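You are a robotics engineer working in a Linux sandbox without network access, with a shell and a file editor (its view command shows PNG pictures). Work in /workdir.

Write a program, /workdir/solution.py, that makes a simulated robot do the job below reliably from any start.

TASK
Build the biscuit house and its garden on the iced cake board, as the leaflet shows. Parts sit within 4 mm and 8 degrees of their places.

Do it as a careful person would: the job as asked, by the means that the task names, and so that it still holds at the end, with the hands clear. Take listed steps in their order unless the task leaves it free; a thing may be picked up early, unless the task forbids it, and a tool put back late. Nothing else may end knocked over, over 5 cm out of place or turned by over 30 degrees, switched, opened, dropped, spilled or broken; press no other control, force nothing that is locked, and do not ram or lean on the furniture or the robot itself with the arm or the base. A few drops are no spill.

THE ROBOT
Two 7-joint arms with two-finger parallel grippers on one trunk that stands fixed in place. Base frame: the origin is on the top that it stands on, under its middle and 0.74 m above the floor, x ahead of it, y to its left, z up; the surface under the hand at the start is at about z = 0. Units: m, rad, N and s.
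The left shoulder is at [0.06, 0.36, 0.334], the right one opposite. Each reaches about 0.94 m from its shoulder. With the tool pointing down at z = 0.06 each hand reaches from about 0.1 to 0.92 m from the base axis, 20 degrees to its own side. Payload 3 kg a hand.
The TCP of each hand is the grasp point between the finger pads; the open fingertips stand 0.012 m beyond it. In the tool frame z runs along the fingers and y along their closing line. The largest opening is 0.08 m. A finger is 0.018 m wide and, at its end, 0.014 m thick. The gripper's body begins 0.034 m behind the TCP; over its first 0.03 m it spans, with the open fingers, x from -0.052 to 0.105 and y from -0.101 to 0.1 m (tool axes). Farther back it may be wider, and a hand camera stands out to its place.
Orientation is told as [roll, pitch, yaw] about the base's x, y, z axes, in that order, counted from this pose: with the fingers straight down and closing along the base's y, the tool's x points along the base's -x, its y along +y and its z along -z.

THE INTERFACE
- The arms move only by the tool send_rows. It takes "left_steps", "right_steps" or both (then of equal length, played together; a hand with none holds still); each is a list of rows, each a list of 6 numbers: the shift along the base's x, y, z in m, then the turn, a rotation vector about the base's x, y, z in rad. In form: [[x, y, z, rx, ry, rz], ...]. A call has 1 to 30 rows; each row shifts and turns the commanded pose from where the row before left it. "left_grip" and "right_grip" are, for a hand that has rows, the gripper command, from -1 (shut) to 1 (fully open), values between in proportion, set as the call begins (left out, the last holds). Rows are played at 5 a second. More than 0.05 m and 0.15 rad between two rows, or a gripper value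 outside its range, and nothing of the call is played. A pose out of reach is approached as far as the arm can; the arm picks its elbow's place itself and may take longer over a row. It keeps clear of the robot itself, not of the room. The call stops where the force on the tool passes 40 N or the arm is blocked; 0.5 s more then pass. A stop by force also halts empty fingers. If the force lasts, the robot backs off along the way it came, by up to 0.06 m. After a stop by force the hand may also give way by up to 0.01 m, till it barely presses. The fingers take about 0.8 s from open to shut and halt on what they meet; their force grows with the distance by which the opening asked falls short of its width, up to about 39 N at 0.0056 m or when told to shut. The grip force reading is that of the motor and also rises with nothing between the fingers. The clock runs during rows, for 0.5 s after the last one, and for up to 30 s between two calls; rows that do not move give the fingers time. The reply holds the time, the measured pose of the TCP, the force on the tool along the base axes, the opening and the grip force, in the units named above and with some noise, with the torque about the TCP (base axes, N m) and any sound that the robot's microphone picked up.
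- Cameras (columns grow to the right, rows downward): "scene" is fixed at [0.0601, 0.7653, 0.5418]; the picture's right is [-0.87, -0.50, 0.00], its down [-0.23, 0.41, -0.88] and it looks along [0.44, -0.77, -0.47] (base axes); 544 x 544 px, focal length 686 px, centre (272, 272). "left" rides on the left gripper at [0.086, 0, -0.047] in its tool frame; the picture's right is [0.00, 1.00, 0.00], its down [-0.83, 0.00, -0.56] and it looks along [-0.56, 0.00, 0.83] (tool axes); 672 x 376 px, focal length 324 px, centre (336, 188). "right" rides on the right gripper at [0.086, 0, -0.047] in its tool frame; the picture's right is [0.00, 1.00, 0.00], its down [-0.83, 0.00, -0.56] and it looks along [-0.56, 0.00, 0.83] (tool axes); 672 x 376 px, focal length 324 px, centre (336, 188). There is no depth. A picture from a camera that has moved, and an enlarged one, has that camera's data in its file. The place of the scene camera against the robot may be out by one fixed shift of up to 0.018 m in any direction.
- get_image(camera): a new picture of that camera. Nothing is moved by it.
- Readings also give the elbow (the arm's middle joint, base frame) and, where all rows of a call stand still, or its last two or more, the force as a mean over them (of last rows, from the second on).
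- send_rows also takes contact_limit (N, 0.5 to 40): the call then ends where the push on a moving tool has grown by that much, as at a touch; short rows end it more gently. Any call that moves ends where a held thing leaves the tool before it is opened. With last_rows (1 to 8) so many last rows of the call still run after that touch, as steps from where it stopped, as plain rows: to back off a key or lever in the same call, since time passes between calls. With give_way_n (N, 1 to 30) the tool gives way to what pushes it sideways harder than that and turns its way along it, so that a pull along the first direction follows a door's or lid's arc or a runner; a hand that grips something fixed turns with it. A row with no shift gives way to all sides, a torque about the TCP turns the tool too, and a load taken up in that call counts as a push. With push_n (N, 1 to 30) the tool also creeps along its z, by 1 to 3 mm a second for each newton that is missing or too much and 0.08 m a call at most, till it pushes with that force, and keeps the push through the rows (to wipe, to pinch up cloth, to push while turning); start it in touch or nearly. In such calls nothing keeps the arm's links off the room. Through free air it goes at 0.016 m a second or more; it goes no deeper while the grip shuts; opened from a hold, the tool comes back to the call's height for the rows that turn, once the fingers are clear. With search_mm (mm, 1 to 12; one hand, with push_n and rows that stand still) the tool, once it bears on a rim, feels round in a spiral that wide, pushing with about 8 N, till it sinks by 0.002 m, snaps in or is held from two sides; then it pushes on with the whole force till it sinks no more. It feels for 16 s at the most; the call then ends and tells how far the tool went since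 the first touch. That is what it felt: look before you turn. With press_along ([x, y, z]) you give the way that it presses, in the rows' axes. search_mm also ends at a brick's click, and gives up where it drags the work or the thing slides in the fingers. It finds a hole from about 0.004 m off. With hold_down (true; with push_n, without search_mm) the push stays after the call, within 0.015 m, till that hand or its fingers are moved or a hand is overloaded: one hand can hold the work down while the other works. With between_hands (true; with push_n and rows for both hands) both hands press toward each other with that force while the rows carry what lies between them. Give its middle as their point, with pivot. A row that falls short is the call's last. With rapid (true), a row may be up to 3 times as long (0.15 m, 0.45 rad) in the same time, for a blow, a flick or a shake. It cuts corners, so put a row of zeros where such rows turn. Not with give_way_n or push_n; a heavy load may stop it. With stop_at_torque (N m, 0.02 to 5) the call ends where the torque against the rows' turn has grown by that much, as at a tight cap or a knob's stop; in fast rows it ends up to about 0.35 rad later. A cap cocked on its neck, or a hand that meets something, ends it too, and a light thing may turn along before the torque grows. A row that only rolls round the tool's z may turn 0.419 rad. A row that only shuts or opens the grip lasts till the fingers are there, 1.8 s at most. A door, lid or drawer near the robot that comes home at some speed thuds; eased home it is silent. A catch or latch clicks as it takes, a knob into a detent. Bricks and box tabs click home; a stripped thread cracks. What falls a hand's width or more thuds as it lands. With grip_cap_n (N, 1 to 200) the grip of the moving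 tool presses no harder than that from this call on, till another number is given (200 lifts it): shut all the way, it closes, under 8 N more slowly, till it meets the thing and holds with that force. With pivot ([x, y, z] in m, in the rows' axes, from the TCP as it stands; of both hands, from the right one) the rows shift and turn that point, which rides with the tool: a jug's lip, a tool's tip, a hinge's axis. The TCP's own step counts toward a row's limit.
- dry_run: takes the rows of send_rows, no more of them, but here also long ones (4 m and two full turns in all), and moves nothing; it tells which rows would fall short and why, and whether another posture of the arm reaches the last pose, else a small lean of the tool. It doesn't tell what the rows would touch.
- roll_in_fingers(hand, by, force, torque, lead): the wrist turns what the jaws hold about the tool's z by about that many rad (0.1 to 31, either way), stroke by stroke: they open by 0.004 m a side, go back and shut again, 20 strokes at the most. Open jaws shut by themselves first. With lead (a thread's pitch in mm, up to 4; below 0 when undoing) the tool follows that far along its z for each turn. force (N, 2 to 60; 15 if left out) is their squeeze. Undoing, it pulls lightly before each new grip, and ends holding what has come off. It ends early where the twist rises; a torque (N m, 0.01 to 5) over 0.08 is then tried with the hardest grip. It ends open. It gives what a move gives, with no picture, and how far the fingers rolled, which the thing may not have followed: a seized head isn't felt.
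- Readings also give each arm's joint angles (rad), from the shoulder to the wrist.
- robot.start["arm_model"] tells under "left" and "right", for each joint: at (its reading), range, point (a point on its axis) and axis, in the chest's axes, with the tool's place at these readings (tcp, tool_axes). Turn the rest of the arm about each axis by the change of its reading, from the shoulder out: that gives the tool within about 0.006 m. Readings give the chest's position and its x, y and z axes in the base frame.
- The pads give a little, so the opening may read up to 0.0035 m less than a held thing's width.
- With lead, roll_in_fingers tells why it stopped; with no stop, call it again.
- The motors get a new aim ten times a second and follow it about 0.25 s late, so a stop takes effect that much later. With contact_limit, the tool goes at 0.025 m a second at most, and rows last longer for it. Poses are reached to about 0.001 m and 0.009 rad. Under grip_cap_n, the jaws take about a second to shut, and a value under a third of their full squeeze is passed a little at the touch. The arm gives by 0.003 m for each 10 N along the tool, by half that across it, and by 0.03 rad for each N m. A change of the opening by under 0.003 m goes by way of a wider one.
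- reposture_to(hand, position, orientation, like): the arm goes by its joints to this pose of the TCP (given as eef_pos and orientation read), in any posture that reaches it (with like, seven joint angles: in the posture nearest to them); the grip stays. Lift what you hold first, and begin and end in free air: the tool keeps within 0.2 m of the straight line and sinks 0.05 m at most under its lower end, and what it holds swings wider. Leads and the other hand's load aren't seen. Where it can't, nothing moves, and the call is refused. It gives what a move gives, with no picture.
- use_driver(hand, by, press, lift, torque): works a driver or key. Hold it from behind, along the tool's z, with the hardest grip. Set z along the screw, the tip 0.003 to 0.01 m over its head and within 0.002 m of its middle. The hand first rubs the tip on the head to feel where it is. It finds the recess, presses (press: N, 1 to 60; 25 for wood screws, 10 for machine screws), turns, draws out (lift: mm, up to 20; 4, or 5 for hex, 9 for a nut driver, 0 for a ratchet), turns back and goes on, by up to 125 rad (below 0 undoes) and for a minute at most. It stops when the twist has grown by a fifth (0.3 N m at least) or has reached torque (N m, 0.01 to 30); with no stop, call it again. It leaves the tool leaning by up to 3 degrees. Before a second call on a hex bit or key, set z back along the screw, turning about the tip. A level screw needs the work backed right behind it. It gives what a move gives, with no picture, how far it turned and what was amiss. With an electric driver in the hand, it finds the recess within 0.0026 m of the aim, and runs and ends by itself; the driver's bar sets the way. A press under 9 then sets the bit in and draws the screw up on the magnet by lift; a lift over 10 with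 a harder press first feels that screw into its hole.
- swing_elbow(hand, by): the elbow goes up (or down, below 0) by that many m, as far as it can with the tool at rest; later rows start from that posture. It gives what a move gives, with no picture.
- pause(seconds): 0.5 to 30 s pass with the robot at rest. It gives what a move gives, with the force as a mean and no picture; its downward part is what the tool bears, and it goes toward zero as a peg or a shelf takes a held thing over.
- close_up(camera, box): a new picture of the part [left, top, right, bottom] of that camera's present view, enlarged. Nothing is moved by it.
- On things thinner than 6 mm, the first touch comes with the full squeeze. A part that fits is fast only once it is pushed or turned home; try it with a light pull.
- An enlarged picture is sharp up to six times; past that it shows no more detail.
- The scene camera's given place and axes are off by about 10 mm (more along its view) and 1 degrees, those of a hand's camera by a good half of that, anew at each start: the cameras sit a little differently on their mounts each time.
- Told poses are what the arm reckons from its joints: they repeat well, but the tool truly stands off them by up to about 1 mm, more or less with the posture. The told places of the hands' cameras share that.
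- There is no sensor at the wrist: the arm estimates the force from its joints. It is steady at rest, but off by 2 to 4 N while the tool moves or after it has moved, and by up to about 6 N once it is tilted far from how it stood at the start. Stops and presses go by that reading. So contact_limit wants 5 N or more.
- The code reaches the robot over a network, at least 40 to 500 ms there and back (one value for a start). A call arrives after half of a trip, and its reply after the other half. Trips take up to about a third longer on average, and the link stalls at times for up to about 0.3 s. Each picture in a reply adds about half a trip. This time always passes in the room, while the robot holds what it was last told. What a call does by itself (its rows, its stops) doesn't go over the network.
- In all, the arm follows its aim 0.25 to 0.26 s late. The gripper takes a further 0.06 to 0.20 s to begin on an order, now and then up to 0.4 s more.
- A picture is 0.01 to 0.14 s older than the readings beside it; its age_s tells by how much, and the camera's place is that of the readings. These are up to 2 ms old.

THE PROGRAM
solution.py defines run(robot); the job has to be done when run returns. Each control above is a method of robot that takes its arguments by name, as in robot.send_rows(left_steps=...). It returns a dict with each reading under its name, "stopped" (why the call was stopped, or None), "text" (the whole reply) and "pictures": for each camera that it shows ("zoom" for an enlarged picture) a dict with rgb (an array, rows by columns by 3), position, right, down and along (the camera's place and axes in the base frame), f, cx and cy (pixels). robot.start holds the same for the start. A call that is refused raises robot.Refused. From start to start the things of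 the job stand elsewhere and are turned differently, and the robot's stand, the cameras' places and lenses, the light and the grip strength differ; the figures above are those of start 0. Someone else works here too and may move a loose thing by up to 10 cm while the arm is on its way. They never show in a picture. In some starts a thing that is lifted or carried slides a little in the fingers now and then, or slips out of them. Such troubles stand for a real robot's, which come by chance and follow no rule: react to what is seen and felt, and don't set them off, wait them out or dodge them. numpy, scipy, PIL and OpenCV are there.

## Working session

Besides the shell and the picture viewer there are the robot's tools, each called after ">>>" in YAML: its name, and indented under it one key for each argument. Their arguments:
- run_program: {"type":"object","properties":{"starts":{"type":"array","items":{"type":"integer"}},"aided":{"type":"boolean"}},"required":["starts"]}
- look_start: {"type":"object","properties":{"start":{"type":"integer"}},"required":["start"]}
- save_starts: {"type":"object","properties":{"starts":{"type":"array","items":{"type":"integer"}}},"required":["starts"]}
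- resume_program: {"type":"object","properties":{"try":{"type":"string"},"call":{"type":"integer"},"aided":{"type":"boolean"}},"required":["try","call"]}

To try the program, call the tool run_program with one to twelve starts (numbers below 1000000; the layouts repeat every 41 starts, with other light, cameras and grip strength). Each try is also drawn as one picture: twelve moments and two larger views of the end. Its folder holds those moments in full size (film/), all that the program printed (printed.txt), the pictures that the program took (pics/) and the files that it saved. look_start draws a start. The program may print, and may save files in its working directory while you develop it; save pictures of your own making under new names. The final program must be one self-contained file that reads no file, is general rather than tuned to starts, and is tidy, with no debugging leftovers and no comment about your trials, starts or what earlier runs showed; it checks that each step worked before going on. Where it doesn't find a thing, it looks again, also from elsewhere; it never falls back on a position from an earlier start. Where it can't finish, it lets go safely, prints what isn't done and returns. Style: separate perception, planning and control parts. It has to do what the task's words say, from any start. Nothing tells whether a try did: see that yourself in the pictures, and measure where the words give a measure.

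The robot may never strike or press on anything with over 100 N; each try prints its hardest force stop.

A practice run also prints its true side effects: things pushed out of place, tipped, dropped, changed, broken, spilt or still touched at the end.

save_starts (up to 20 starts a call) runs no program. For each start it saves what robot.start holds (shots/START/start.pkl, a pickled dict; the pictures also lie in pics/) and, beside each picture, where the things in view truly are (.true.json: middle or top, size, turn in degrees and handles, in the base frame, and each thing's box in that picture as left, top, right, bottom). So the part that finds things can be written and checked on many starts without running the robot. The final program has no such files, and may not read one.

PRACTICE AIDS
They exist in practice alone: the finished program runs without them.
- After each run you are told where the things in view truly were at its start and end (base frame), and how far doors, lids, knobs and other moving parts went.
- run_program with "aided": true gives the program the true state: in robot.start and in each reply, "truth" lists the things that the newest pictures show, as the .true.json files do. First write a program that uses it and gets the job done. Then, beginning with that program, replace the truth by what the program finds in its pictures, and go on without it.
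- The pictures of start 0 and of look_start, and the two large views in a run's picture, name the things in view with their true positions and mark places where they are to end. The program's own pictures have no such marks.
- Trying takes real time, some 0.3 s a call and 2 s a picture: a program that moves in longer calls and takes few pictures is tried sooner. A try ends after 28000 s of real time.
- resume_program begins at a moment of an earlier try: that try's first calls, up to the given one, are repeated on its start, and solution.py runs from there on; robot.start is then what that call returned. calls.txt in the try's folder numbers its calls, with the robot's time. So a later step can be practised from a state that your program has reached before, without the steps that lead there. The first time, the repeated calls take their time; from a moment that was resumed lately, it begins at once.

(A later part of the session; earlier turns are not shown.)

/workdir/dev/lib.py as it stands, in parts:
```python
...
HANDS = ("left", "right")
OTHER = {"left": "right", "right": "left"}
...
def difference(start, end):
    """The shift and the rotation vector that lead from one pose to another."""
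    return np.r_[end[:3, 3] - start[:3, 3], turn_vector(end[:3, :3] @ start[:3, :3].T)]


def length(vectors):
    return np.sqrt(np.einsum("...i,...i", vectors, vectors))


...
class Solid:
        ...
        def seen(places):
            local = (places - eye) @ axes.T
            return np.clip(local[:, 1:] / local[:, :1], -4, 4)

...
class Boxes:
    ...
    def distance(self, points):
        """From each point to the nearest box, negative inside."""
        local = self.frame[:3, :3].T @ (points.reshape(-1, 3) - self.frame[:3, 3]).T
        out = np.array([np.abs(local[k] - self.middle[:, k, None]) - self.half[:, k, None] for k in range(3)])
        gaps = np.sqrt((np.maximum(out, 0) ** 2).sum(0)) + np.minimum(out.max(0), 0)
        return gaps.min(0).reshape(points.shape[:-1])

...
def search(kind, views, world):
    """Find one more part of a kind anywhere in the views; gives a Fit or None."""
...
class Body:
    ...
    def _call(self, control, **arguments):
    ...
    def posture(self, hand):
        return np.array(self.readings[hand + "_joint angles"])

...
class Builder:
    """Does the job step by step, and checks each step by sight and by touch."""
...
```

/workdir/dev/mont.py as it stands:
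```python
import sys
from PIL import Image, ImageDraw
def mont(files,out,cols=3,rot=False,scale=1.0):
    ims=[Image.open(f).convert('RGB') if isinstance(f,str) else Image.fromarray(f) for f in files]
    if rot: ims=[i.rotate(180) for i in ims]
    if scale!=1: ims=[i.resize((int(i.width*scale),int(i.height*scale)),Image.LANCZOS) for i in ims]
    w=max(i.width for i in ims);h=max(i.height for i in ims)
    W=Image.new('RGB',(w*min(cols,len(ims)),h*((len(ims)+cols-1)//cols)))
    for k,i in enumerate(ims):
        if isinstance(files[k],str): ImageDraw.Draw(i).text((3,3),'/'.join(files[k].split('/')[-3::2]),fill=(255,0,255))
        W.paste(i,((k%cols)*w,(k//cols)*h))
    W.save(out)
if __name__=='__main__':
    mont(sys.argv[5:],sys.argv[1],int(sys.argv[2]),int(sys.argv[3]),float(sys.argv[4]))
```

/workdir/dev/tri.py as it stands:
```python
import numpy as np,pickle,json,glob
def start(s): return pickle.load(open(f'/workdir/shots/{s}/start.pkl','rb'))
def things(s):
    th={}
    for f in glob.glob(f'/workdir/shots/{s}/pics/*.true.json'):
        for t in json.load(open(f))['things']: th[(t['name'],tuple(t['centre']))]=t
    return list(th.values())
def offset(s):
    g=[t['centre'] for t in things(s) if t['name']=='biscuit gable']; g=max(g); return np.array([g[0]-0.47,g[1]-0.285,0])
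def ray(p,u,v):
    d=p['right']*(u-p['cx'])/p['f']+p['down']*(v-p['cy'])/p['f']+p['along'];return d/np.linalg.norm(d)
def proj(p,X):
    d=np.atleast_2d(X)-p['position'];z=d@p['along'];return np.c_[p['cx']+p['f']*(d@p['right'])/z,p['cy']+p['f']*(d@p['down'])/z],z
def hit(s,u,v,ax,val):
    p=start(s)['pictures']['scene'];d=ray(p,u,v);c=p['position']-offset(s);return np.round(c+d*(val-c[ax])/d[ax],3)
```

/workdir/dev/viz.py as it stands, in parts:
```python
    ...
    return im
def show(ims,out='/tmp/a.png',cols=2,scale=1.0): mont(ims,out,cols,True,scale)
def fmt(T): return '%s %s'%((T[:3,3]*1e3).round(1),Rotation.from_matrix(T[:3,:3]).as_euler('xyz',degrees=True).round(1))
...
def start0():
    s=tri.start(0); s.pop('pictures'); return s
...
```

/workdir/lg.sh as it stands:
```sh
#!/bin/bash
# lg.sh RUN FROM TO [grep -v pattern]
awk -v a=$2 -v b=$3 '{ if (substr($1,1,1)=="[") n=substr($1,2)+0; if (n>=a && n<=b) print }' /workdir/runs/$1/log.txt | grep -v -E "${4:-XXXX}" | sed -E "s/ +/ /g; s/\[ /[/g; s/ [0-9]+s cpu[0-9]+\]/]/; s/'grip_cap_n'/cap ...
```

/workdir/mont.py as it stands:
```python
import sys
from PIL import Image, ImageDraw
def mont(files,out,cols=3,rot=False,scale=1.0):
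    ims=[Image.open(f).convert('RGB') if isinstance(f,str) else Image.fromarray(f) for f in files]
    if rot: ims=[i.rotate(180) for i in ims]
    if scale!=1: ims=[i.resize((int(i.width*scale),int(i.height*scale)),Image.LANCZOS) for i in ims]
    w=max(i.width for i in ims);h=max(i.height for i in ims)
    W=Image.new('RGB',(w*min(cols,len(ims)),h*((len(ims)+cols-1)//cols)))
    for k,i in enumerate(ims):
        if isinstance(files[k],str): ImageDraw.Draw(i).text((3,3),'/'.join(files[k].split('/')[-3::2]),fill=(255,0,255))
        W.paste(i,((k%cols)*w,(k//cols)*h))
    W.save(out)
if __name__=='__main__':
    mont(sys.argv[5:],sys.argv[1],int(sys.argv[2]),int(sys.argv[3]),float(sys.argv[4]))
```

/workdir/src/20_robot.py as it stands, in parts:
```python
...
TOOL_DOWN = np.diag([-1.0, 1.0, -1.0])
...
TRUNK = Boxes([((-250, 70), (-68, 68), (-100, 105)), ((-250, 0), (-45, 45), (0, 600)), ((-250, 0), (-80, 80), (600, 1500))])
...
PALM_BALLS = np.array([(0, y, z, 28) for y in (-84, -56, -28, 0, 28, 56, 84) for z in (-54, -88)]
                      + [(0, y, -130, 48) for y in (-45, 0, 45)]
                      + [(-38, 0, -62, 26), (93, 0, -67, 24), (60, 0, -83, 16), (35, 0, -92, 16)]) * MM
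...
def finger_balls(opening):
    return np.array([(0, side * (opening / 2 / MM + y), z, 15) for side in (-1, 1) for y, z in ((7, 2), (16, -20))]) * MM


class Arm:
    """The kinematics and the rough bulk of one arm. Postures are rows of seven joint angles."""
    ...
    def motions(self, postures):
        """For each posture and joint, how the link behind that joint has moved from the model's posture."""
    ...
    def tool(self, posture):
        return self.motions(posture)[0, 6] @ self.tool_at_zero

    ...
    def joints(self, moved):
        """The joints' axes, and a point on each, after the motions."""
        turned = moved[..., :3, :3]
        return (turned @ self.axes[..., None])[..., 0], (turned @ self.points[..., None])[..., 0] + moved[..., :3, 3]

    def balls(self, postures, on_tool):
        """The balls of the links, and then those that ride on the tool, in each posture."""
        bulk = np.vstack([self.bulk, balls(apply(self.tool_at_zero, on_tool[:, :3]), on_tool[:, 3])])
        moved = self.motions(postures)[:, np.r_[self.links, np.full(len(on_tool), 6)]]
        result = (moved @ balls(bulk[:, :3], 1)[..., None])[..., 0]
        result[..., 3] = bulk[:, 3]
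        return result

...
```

```bash
cd /workdir; cat > dev/refus.py <<'E'
import sys,re; sys.path.insert(0,'/workdir/dev')
from viz import *
np.set_printoptions(suppress=True,linewidth=200,precision=2)
num=lambda s:np.array([float(x) for x in re.findall(r'-?\d+\.?\d*',s)])
A={h:Arm(start0(),h) for h in HANDS}
def data(pat):
  D=[]
  for f in sorted(glob.glob(f'/workdir/runs/{pat}/log.txt')):
    q={h:A[h].zero for h in HANDS}; last=None
    for l in open(f):
        m=re.search(r'repost (\w+) \[(.*?)\] dq (\S+)',l)
        if m: t=num(m[2]); D.append(dict(ok=1,h=m[1],a=q[m[1]],b=t,o=q[OTHER[m[1]]],dq=float(m[3]),id=f.split('/')[-2]+l.split()[0])); q[m[1]]=t
        m=re.search(r'REFUSED.*?\[(.*?)\] \[(.*?)\]',l)
        if m:
            a=num(m[1]); h=min(HANDS[::-1],key=lambda h:length(q[h]-a)); 
            h=re.search(r'hand=(\w+)',l)[1] if 'hand=' in l else h
            D.append(dict(ok=0,h=h,a=a,b=num(m[2]),o=q[OTHER[h]],dq=0,id=f.split('/')[-2]+l.split()[0]))
  return D
def gap(P,Q): return (length(P[:,:,None,:3]-Q[:,None,:,:3])-P[:,:,None,3]-Q[:,None,:,3]).min((1,2))
def feats(d):
    a=A[d['h']]; Q=np.linspace(d['a'],d['b'],9); on=np.vstack([PALM_BALLS,finger_balls(.03)]); B=a.balls(Q,on); L=np.r_[a.links,np.full(len(on),6)]
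    O=A[OTHER[d['h']]].balls(d['o'],on); T=np.array([a.tool(x)[:3,3] for x in Q])
    F=dict(tool_base=gap(B[:,L==6],B[:,L==0]),tool_up=gap(B[:,L==6],B[:,L==1]),wr_base=gap(B[:,L==5],B[:,L==0]),wr_up=gap(B[:,L==5],B[:,L==1]),fore_base=gap(B[:,L==4][:,3:],B[:,L==0]),fore_up=gap(B[:,L==4][:,3:],B[:,L==1][:,:3]),tool_fore=gap(B[:,L==6],B[:,L==4]),other=gap(B[:,L>1],O),lim=np.minimum(Q-a.range[0],a.range[1]-Q).min(1),sink=T[:,2]-min(T[0,2],T[-1,2]),trunk=(TRUNK.distance(B[...,:3])-B[...,3]).min(1))
    return F
if __name__=='__main__':
    D=data(sys.argv[1]); 
    for d in D: d['F']=feats(d)
    keys=list(D[0]['F']); ok=[d for d in D if d['ok'] and d['dq']<.15]; no=[d for d in D if not d['ok']]
    print(len(ok),len(no),sum(d['dq']>=.15 for d in D))
    for k in keys:
        print('%10s'%k,'ok path',np.sort([d['F'][k].min()*1e3 for d in ok])[[0,2,5,10,30]].round(),'ok end',np.sort([d['F'][k][-1]*1e3 for d in ok])[[0,2,5,10,30]].round(),'refused path',np.percentile([d['F'][k].min()*1e3 for d in no],[5,25,50,75]).round())
E
python dev/refus.py "01[23]*"
```

```text
2107 216 21
 tool_base ok path [23. 26. 32. 37. 60.] ok end [23. 32. 37. 46. 78.] refused path [ 49. 107. 119. 135.]
   tool_up ok path [24. 25. 25. 32. 44.] ok end [25. 31. 32. 37. 50.] refused path [ 36.  97. 109. 117.]
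   wr_base ok path [62. 62. 63. 69. 93.] ok end [ 62.  63.  69.  86. 104.] refused path [ 99. 173. 175. 208.]
     wr_up ok path [ 8.  8.  9. 14. 26.] ok end [ 8.  9. 14. 17. 53.] refused path [ 43. 121. 122. 186.]
 fore_base ok path [39. 39. 57. 68. 87.] ok end [39. 44. 62. 78. 96.] refused path [ 70.  80.  86. 162.]
   fore_up ok path [ 1.  4.  6. 12. 25.] ok end [ 4.  6. 13. 21. 28.] refused path [-17. -15.   7. 149.]
 tool_fore ok path [-18. -18. -18. -18. -18.] ok end [-18. -18. -18. -18. -18.] refused path [-18.  -6.   3.   7.]
     other ok path [-5. -3.  8. 14. 37.] ok end [ 8. 14. 31. 36. 43.] refused path [ 48.  90. 362. 514.]
       lim ok path [ 76.  76.  76. 107. 137.] ok end [ 76.  76. 107. 137. 146.] refused path [ 97. 147. 147. 247.]
      sink ok path [-66. -29. -16. -10.  -4.] ok end [0. 0. 0. 0. 0.] refused path [-1.  0.  0.  0.]
     trunk ok path [ 9.  9. 25. 26. 30.] ok end [ 9. 25. 26. 29. 37.] refused path [ 90. 121. 145. 165.]
```

```bash
cd /workdir; cat > /tmp/p.py <<'E'
import sys; sys.path.insert(0,'/workdir/dev')
from refus import *
print(A['right'].range)
D=data('01[23]*'); seen=[]
for d in D:
    if d['ok'] and d['dq']<.15: continue
    if any(length(d['b']-s)<.6 for s in seen): continue
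    seen.append(d['b']); F=feats(d); th=dict(tool_base=25,tool_up=25,wr_base=62,wr_up=10,fore_base=40,fore_up=5,other=10,lim=110,sink=-20,trunk=20)
    print(d['id'][9:],d['h'][0],'dq%.1f'%d['dq'] if d['ok'] else 'NO',d['a'].round(1),d['b'].round(1),*['%s %.0f'%(k,F[k].min()*1e3) for k in th if F[k].min()*1e3<th[k]])
E
python /tmp/p.py | sed -E 's/ +/ /g; s/\[ /[/g'
```

```text
[[-2.86 -1.73 -2.86 0.1 -2.86 -0.58 -3.65]
 [2.86 1.73 2.86 3.04 2.86 3.12 2.08]]
0[366 r dq0.1 [0.6 -0.3 0.1 2.9 -0.3 0.5 -0.6] [1.2 0. 0. 2.6 -0.5 0.9 -0.4]
1[72 r NO [0.8 0.4 0.4 2.3 -0.2 0.2 -3.3] [0.8 -0.6 0.3 2.9 -0.4 -0.4 -1.3]
1[194 l dq0.3 [0.6 -0.1 0.1 2.5 -0.6 1.1 -1.5] [0.9 0. 0.1 2.1 -0.6 1.7 -2.1]
11[153 r dq0.1 [0.6 -0.4 0.1 2.8 0. 0.7 -1. ] [-0.1 0.1 -0.1 2.7 -0.1 0.9 -0.1]
11[228 r dq0.6 [-0.2 -0. 0.2 2.5 -0.3 0.4 1.2] [-0.8 0. 0.5 2.7 -0.4 0.3 1.1]
11[308 r dq0.3 [0.3 -0.1 0. 2.9 -0.8 0.7 -0.6] [-0.1 -0. -0. 2.7 0. 0.5 -1.8]
11[330 r dq0.2 [0.2 -0.2 0. 2.8 0. 0.6 -2.9] [0.1 -0. -0.2 2.7 -0.6 0.5 -1.2]
11[403 r NO [-0.5 -0.4 0.4 2.9 -1.1 0.1 -0.8] [-0.6 -0.5 0.7 2.9 -1.9 -0.1 -1.6]
11[403 r NO [-0.5 -0.4 0.4 2.9 -1.1 0.1 -0.8] [-0.7 -0.3 0.1 2.9 -1.9 -0.3 -1.4]
11[406 r dq0.2 [0.4 -0.3 0.1 2.9 -2.6 -0.4 -2.1] [-0.6 0. 0.7 2.9 -2.3 -0.3 -2.3]
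11[436 r dq0.1 [0.6 -0.2 -0.6 2.8 -1.8 0.1 -0.8] [0.8 -0. -0.8 2.8 -2.7 -0.4 0.4]
11[452 r dq0.3 [0. 0.1 -0.5 2.7 -1.1 0.5 -2.4] [-0.2 -0. -0.2 2.7 -0.3 0.9 -3.4]
11[462 r NO [-0.2 -0.6 -0.8 2.9 -0.7 1.2 0.1] [0.2 -0.8 -1.4 2.9 -1.4 1.3 0.1] fore_up -15
11[489 r NO [-0.2 0.1 -0. 2.5 -1.2 -0.1 1.6] [-0.3 -0.1 0.3 2.6 -2. -0.3 1.7]
11[491 r NO [-0.1 -0.4 -0.1 2.9 -1.6 -0.2 1.3] [-0.6 0.1 0.6 2.8 -2. -0.2 0.9]
11[577 r NO [-0.8 -0.4 -0.4 2.7 0.2 1.5 -2.8] [-0.8 0.1 -0.3 2.8 0.4 1.1 -3. ]
11[732 r NO [0.2 -0.2 -0.6 2.3 -2. 0.2 -0.4] [1.2 0.2 -1.6 2.9 -2.7 -0.4 -0.9] tool_up 24 wr_base 54 wr_up -6
11[735 r NO [1.2 0.3 -1.4 2.8 -2.7 -0.4 -0.9] [1.8 0.1 -1.6 2.9 -2.7 -0.3 -0.5] wr_base 53 wr_up -8
11[765 r NO [0.5 -1. -1. 2.8 -0.8 1.7 0.1] [0.9 -0.8 -1.7 2.8 -1.2 1.3 0.3] fore_up -0
11[776 l NO [0.9 0.5 0.4 2.2 -0.3 0. -0.2] [0.7 0.8 0.6 1.9 -0.4 0.6 0.4]
11[787 r NO [-0. -1. -0.3 2.6 0.3 1.6 -0.8] [-1.1 -0.5 -0.2 2.8 -0.3 1.4 -2.1]
11[794 r NO [-0.7 -0.6 -0.6 2.4 -0.2 1.6 -2.9] [-0.8 -1.3 -0.9 2. -0.6 2.1 -2.8]
11[906 r dq0.3 [0.1 -1. 0. 2.7 0. 1.4 0.1] [-0.5 -1.2 -0.5 2.4 0.3 1.4 -1.6]
16[140 l dq0.1 [0.8 -0.1 0.2 2.3 0. 0.9 -0.6] [0.8 0. 0.2 2.4 -0. 0.7 -0.6]
16[207 r dq0.1 [0.5 -0.2 0.1 2.9 -0.6 0.7 -0.4] [0.8 -0. 0.3 2.8 -1.3 0.5 -0.7]
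16[264 l dq0.2 [0.8 -0.2 0. 2.6 -1.5 0.6 0.6] [1. -0. 0. 2.6 -2.4 0.6 0.6]
16[330 r dq0.2 [-0.4 -0.2 0.4 2.9 0.8 0.2 -1. ] [-0. 0. -0.1 2.4 0.3 0.8 0.7]
16[500 r NO [-0.6 -0.3 -0.3 2.9 -0.1 1.1 -3. ] [-0.6 -1.2 -0.1 2.3 -0.7 1.6 -3.4]
16[521 r NO [0.1 -1.1 0. 2.7 0. 1.4 0.1] [-0.8 0. 1. 2.8 -0.4 1.5 -1.2]
16[523 r NO [-1. -0.2 1.2 2.7 -0.9 1.2 -1.3] [-1.8 0.5 1.6 2.9 -0.9 1.1 -2.1] fore_up 5
16[523 r NO [-1. -0.2 1.2 2.7 -0.9 1.2 -1.3] [-2.1 0.8 1.8 2.9 -1.2 1.1 -2.8] fore_up -7 sink -37
16[529 r NO [-1.6 0.9 2. 2.9 -0.9 1.2 -2.5] [-1.4 0.7 1.6 2.9 -1. 0.9 -2.4] fore_up -14 lim 97
16[552 r NO [-1.1 0.4 1.1 2.6 -2. 0.7 -0.5] [-0.4 -0.1 0.1 2.9 -2. -0.4 0.6] sink -22
16[554 r NO [-0.9 0.1 0.6 2.7 -2. -0. -0.1] [-0.6 0.2 0.1 2.8 -2.5 -0.4 0.5]
5[217 l NO [-1.4 0.3 1. 2.8 -2.3 -0.4 -2.7] [-1.7 -0.2 0.2 2.9 -1.9 -0.4 -2.5]
5[217 l NO [-1.4 0.3 1. 2.8 -2.3 -0.4 -2.7] [-0.4 -0.2 0.5 2.8 -1.9 -0.4 -1.1]
5[218 l NO [-0.5 0.1 1.1 2.3 -2.3 -0.3 -1.4] [0.1 -0. 0.6 2.5 -2.3 0.1 -0.6]
5[255 r NO [-0.7 -0.2 1.4 2.3 2.5 -0.2 -0.6] [-0.1 -0. 1. 2.3 1.6 0. -1.5]
5[256 r NO [0.2 -0.3 0.3 2.6 2.4 -0.2 -0.7] [0.5 -0. 0.3 2.4 1.5 0.1 -1.6]
5[267 r NO [0.2 -0.4 -0.1 2.8 1.5 0. -0.1] [0.6 0. 0.1 2.5 0.6 0.3 -1.7]
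7[8 l dq0.2 [0.6 -0. 0.1 2.5 0.8 0.7 1.1] [0.7 0. 0.2 2.4 0. 1. 0.1]
```

```bash
cd /workdir; sed -i 's/tool_fore=gap(B\[:,L==6\],B\[:,L==4\])/tool_fore=gap(B[:,L==6],B[:,L==4][:,:5])/; s/other=gap(B\[:,L>1\],O)/other=gap(B[:,L>0],O)/' dev/refus.py; cat > /tmp/p.py <<'E'
import sys; sys.path.insert(0,'/workdir/dev')
from refus import *
D=data('01[23]*'); seen=[]
im=np.full((360,1160,3),255,'u1'); px=lambda q:(int((q[6]+3.7)*200),int((0.6-q[5])*300))
for d in D:
    d['F']=F=feats(d)
    if d['ok'] and d['dq']<.15: cv2.line(im,px(d['a']),px(d['b']),(0,160,0),1)
for d in D:
    F=d['F']
    if not d['ok']:
        cv2.line(im,px(d['a']),px(d['b']),(0,0,255),1); cv2.circle(im,px(d['b']),3,(0,0,255),-1)
        if any(length(d['b']-s)<.6 for s in seen): continue
        seen.append(d['b']); print(d['id'][9:],d['h'][0],*['%s %.0f'%(k[:6],F[k].min()*1e3) for k in F if F[k].min()<.04 and k not in('sink',)],end=' | ')
for q in np.arange(-3.5,2.1,.5): cv2.putText(im,'%.1f'%q,(int((q+3.7)*200)-10,355),0,.4,(0,0,0))
for q in np.arange(-.4,.6,.2): cv2.putText(im,'%.1f'%q,(0,int((.6-q)*300)),0,.4,(0,0,0))
cv2.imwrite('/tmp/a.png',im)
ok=[d for d in D if d['ok'] and d['dq']<.15]
for k in ('tool_fore','other'): print('\n',k,np.sort([d['F'][k].min()*1e3 for d in ok])[[0,2,5,10,30,100]].round())
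E
python /tmp/p.py | sed -E 's/ +/ /g; s/\[ /[/g'
```

```text
1[72 r | 11[403 r fore_u 22 | 11[403 r fore_u 33 | 11[462 r fore_u -15 | 11[489 r | 11[491 r | 11[577 r other -4 | 11[732 r tool_b 34 tool_u 24 wr_up -6 | 11[735 r tool_u 35 wr_up -8 | 11[765 r fore_u -0 | 11[776 l other 14 | 11[787 r other -5 | 11[794 r other 6 | 16[500 r | 16[521 r | 16[523 r fore_u 5 | 16[523 r fore_u -7 | 16[529 r fore_u -14 | 16[552 r | 16[554 r tool_b 30 | 5[217 l tool_u 36 | 5[217 l tool_u 36 | 5[218 l | 5[255 r | 5[256 r | 5[267 r | 
 tool_fore [30. 31. 36. 42. 44. 48.]

 other [-6. -5. -5. -3. -2. 39.]
```

View /tmp/a.png

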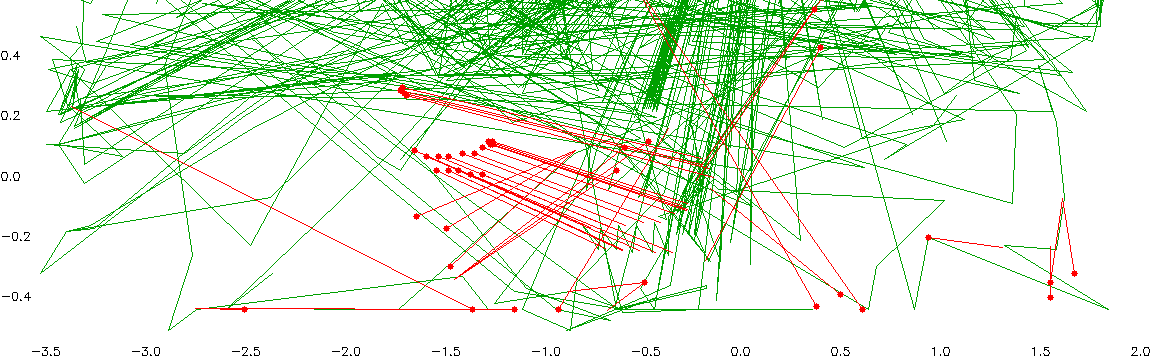

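```bash
cd /workdir; cat > /tmp/p.py <<'E'
import sys; sys.path.insert(0,'/workdir/dev')
from refus import *
D=data('01[23]*'); seen=[]
def sv(a,q):
    m=a.motions(q); ax,pt=a.joints(m); t=(m[:,6]@a.tool_at_zero)[:,None,:3,3]
    return np.linalg.svd(np.concatenate([np.cross(ax,t-pt),.3*ax],2)[0])[1][-1]*1e3
for d in D:
    d['s']=sv(A[d['h']],d['b'])
    if not d['ok']:
        if any(length(d['b']-s)<.3 for s in seen): continue
        seen.append(d['b']); print(d['id'][9:],'%.0f'%d['s'],end=' | ')
ok=sorted([d for d in D if d['ok']],key=lambda d:d['s'])
print(); print([(round(d['s']),d['dq']) for d in ok[:25]], [round(ok[k]['s']) for k in (50,100,200,500)])
E
python /tmp/p.py; ./lg.sh 013_start16 494 502 "view" 150;  ./lg.sh 013_start16 519 522 "view" 150
```

```text
1[72 63 | 11[403 24 | 11[403 18 | 11[403 7 | 11[462 100 | 11[489 17 | 11[489 26 | 11[491 8 | 11[577 142 | 11[577 145 | 11[732 34 | 11[735 20 | 11[765 101 | 11[776 133 | 11[787 170 | 11[794 159 | 16[500 165 | 16[521 65 | 16[523 67 | 16[523 107 | 16[527 126 | 16[529 85 | 16[552 35 | 16[552 36 | 16[554 50 | 5[217 34 | 5[217 34 | 5[218 41 | 5[255 30 | 5[256 35 | 5[257 27 | 5[264 36 | 5[265 26 | 5[267 60 | 
[(5, 0.13), (7, 0.01), (8, 0.03), (11, 0.04), (15, 0.14), (15, 0.05), (15, 0.13), (16, 0.04), (16, 0.05), (16, 0.03), (18, 0.05), (18, 0.03), (18, 0.04), (18, 0.04), (18, 0.05), (19, 0.02), (20, 0.02), (20, 0.04), (20, 0.04), (20, 0.05), (21, 0.12), (21, 0.04), (22, 0.01), (22, 0.04), (22, 0.03)] [32, 48, 69, 106]
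[494] repost left [0.1 -1.05 0. 2.72 0. 1.45 0.1 ] dq 0.00 [0.1 -0.4 -0.5] w 0.0128 
[495] repost right [-0.01 0.29 0.06 2.32 0.37 1.98 -2.83] dq 0.01 [-0.6 0.4 0.4] w 0.0124 
[496] repost right [-0.28 0.25 -0.3 2.72 -0.22 1.53 -3.08] dq 0.03 [-0.6 0.1 -0.3] w 0.0124 
[497] repost right [-0.78 -0.27 -0.53 2.89 -0.3 0.94 -3.1 ] dq 0.03 [-0. -0.1 -0.2] w 0.0124 
[498] repost right [-0.56 -0.11 -0.39 2.85 0.02 0.92 -3.05] dq 0.06 [-1.1 0. 0.2] w 0.0124 
[500] repost right [-0.62 -0.31 -0.33 2.89 -0.06 1.1 -2.99] dq 0.00 [0.1 -0.3 0.1] w 0.0124 
[500] REFUSED it found no way there; nothing moved [-0.623 -0.311 -0.33 2.883 -0.059 1.105 -2.991] [-0.65 -1.19 -0.08 2.3 -0.71 1.58 -3.36]
[501] repost right [-0.52 -1.23 -0.29 2.89 0.04 1.45 -3.09] dq 0.01 [0.2 -0.3 -0.2] w 0.0124 
[502] repost right [-0.09 -0.89 -0.14 2.74 0.25 1.43 -1.81] dq 0.02 [0.7 0.6 -0.3] w 0.0124 
[519] repost right [0.57 -0.25 -0.82 2.83 -1.65 0.25 -0.2 ] dq 0.01 [-0.1 0.3 -0.5] w 0.0169 
[520] repost right [0.34 -0.65 -0.41 2.78 -0.82 0.85 -0.05] dq 0.01 [-0.1 0.3 0. ] w 0.0169 
[521] repost right [0.1 -1.05 0. 2.72 0. 1.45 0.1 ] dq 0.01 [0.3 -0.6 -0.8] w 0.0169 
[521] REFUSED it found no way there; nothing moved [0.094 -1.051 0.003 2.721 0.002 1.445 0.096] [-0.76 0.02 1.03 2.8 -0.36 1.48 -1.22]
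[522] repost right [-0.49 -0.65 0.63 2.73 -0.42 1.29 -0.59] dq 0.00 [0. -0.2 -0.4] w 0.0169 
```

```bash
cd /workdir; cat build.py; sed -n '255,262p' runs/013_start5/calls.txt | cut -c1-150; ./lg.sh 013_start5 250 257 "view" 170; cat > /tmp/probe.py <<'E'
def run(robot):
    b=Builder(robot); body=b.body; h='right'; a=body.posture(h); print('at',a.round(2)); arm=body.arms[h]
    def go(q):
        T=arm.tool(q); o=Rotation.from_matrix(T[:3,:3]@TOOL_DOWN).as_euler('xyz')
        try: body._call('reposture_to',hand=h,position=T[:3,3].tolist(),orientation=o.tolist(),like=list(map(float,q))); return 'ok%.2f'%abs(body.posture(h)-q).max()
        except robot.Refused as e: return 'NO'
    t=np.array([0.46,-0.02,0.3,2.43,1.54,0.08,-1.57]); a=np.array([0.2,-0.3,0.3,2.6,2.4,-0.2,-0.7]); print(go(a))
    Q=np.linspace(a,t,21); rows=[difference(arm.tool(x),arm.tool(y)).tolist() for x,y in zip(Q,Q[1:])]
    print(robot.dry_run(right_steps=rows)['text'][:500])
    for s in (1,1.3,.8,.6,.4,.2): print(s,go(a+s*(t-a)),go(a),end='; ')
    print()
    for j in range(7):
        for d in (-.3,.3): print(j,d,go(t+d*np.eye(7)[j]),go(a),end='; ')
    print([go(q) for q in np.linspace(a,t,7)[1:]])
E
python build.py dev /tmp/probe.py
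```

```text
"""python build.py [dev|final]: joins src/ into solution.py (and lib.py for offline tests)."""
import glob,sys
code=''.join(open(f).read() for f in sorted(glob.glob('/workdir/src/[0-8]*.py'))).rstrip()+'\n'
open('/workdir/dev/lib.py','w').write(code)
if len(sys.argv)>1:
    if sys.argv[1]!='final': code+='\n\n'+open('/workdir/dev/logger.py').read()+''.join('\n'+open(f).read() for f in sys.argv[2:])
    open('/workdir/solution.py','w').write(code)
255 619.6 s reposture_to
256 622.7 s reposture_to
257 625.1 s reposture_to
258 627.0 s reposture_to
259 628.9 s reposture_to
260 630.9 s reposture_to
261 632.8 s reposture_to
262 634.7 s reposture_to
[251] rows right 6 [0.1 0.5 -26.2 -3.5 2.5 -1.3] -> [0.309, -0.3393, 0.0731] [0.0, -0.005, -1.573] F [0.1, -1.3, 0.2] w 0.022 0.0 {'head pan, tilt': [-0.241, 1.082]}
[252] rows right 22 [0.4 -0.5 -38.3 -0. -2.8 2.7] {lim: 7} -> [0.3089, -0.3395, 0.0358] [0.0, -0.005, -1.573] F [0.6, -0.2, -1.0] w 0.022 0.0 {'head pan, tilt': [-0.241, 
[253] rows right 9 [0. 0. 0. 0. 0. 0.] {cap: 15, 'right_grip': -1.0} -> [0.3092, -0.3394, 0.0359] [0.002, -0.005, -1.573] F [1.0, 0.2, -1.0] w 0.005 16.1 {'head pan, tilt
[254] rows right 12 [0.3 0.1 59.1 1.1 -0.9 2.6] -> [0.3085, -0.3389, 0.0944] [0.003, -0.007, -1.571] F [-0.6, -0.2, -0.1] w 0.005 16.1 {'head pan, tilt': [-0.241, 1.082]}
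[254] >> come_to right [189.4 185. 35.9] [-0. -0. -90.] goal [189.7 184.9 10. ] [0. 0. 89.9]
[255] repost right [-0.69 -0.25 1.39 2.33 2.63 -0.23 -0.68] dq 0.10 [0.4 -0.4 0.6] w 0.005 {'head pan, tilt': [-0.241, 1.082]}
[255] REFUSED it found no way there; nothing moved [-0.67 -0.241 1.388 2.346 2.545 -0.234 -0.588] [-0.09 -0.01 1.02 2.29 1.62 0.03 -1.46]
[256] repost right [0.16 -0.26 0.32 2.55 2.46 -0.15 -0.79] dq 0.04 [0.1 -0.9 -1.1] w 0.005 {'head pan, tilt': [-0.241, 1.082]}
[256] REFUSED it found no way there; nothing moved [0.169 -0.255 0.312 2.552 2.424 -0.157 -0.747] [0.46 -0.02 0.3 2.43 1.54 0.08 -1.57]
[256] REFUSED it found no way there; nothing moved [0.169 -0.255 0.312 2.552 2.424 -0.157 -0.747] [0.42 -0. 0.29 2.39 1.55 0.1 -1.63]
[257] repost right [0.34 -0.55 0.32 2.8 2.55 -0.23 -0.71] dq 0.04 [-0.4 -0.9 -0.2] w 0.005 {'head pan, tilt': [-0.241, 1.082]}
[257] REFUSED it found no way there; nothing moved [0.349 -0.552 0.321 2.808 2.52 -0.229 -0.674] [0.58 -0.22 0.3 2.6 1.61 0.03 -1.52]
```

>>> resume_program:
  try: "013_start5"
  call: 256

```text
start 5: the program ran to its end; ended at 660 s after 48 calls; force stops 0; side effects: house fence0 is still touched; picture: runs/014_start5/film.png
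truly, at the start (base frame, m): biscuit wall middle [0.19, 0.185, 0.039], turned -90.0 degrees; biscuit roof middle [0.282, 0.185, 0.045], turned -90.0 degrees; biscuit gable middle [0.374, 0.185, 0.06], turned -90.0 degrees; biscuit fence middle [0.31, -0.34, 0.027], turned -90.0 degrees; short tree half middle [0.365, -0.34, 0.034], turned -90.0 degrees; tall tree half middle [0.42, -0.34, 0.048], turned -90.0 degrees; biscuit wall middle [0.236, 0.185, 0.039], turned -90.0 degrees; biscuit roof middle [0.328, 0.185, 0.045], turned -90.0 degrees; biscuit gable middle [0.42, 0.185, 0.06], turned -90.0 degrees; biscuit fence middle [0.31, -0.445, 0.027], turned -90.0 degrees; short tree half middle [0.365, -0.445, 0.034], turned -90.0 degrees; tall tree half middle [0.42, -0.445, 0.048], turned -90.0 degrees; biscuit door middle [0.255, -0.34, 0.032], turned -90.0 degrees; biscuit chimney middle [0.094, -0.238, 0.021], turned -80.0 degrees; yellow gumdrop middle [0.477, -0.35, 0.01], turned -173.0 degrees; purple gumdrop middle [0.487, -0.282, 0.01], turned -49.0 degrees
truly, at the end (base frame, m): biscuit roof middle [0.339, -0.075, 0.101], turned 0.0 degrees; biscuit gable middle [0.297, -0.045, 0.073], turned -90.0 degrees; biscuit fence middle [0.504, -0.037, 0.257], turned 46.0 degrees; short tree half middle [0.365, -0.34, 0.034], turned -90.0 degrees; tall tree half middle [0.42, -0.34, 0.048], turned -90.0 degrees; biscuit roof middle [0.339, -0.015, 0.101], turned -180.0 degrees; biscuit fence middle [0.31, -0.445, 0.027], turned -90.0 degrees; short tree half middle [0.365, -0.445, 0.034], turned -90.0 degrees; tall tree half middle [0.42, -0.445, 0.048], turned -90.0 degrees; biscuit door middle [0.276, -0.044, 0.045], turned 90.0 degrees; biscuit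 chimney middle [0.094, -0.238, 0.021], turned -80.0 degrees; yellow gumdrop middle [0.477, -0.35, 0.01], turned -173.0 degrees; purple gumdrop middle [0.487, -0.282, 0.01], turned -49.0 degrees; biscuit house leaflet middle [0.57, 0.085, 0.133], turned -90.0 degrees; iced cake board middle [0.305, -0.105, 0.021], turned -90.0 degrees; biscuit rack board middle [0.305, -0.105, 0.011], turned -90.0 degrees
at [ 0.14 -0.26  0.34  2.55  2.44 -0.15 -0.75]
ok0.05
every row is in reach
1 NO ok0.05; 1.3 NO ok0.05; 0.8 NO ok0.05; 0.6 NO ok0.05; 0.4 ok0.06 ok0.04; 0.2 ok0.08 ok0.09; 
0 -0.3 NO ok0.09; 0 0.3 NO ok0.09; 1 -0.3 NO ok0.09; 1 0.3 NO ok0.09; 2 -0.3 NO ok0.09; 2 0.3 NO ok0.09; 3 -0.3 NO ok0.09; 3 0.3 NO ok0.09; 4 -0.3 NO ok0.09; 4 0.3 NO ok0.09; 5 -0.3 NO ok0.09; 5 0.3 NO ok0.09; 6 -0.3 NO ok0.09; 6 0.3 NO ok0.09; ['ok0.13', 'ok0.02', 'ok0.03', 'ok0.01', 'ok0.04', 'ok0.06']
```

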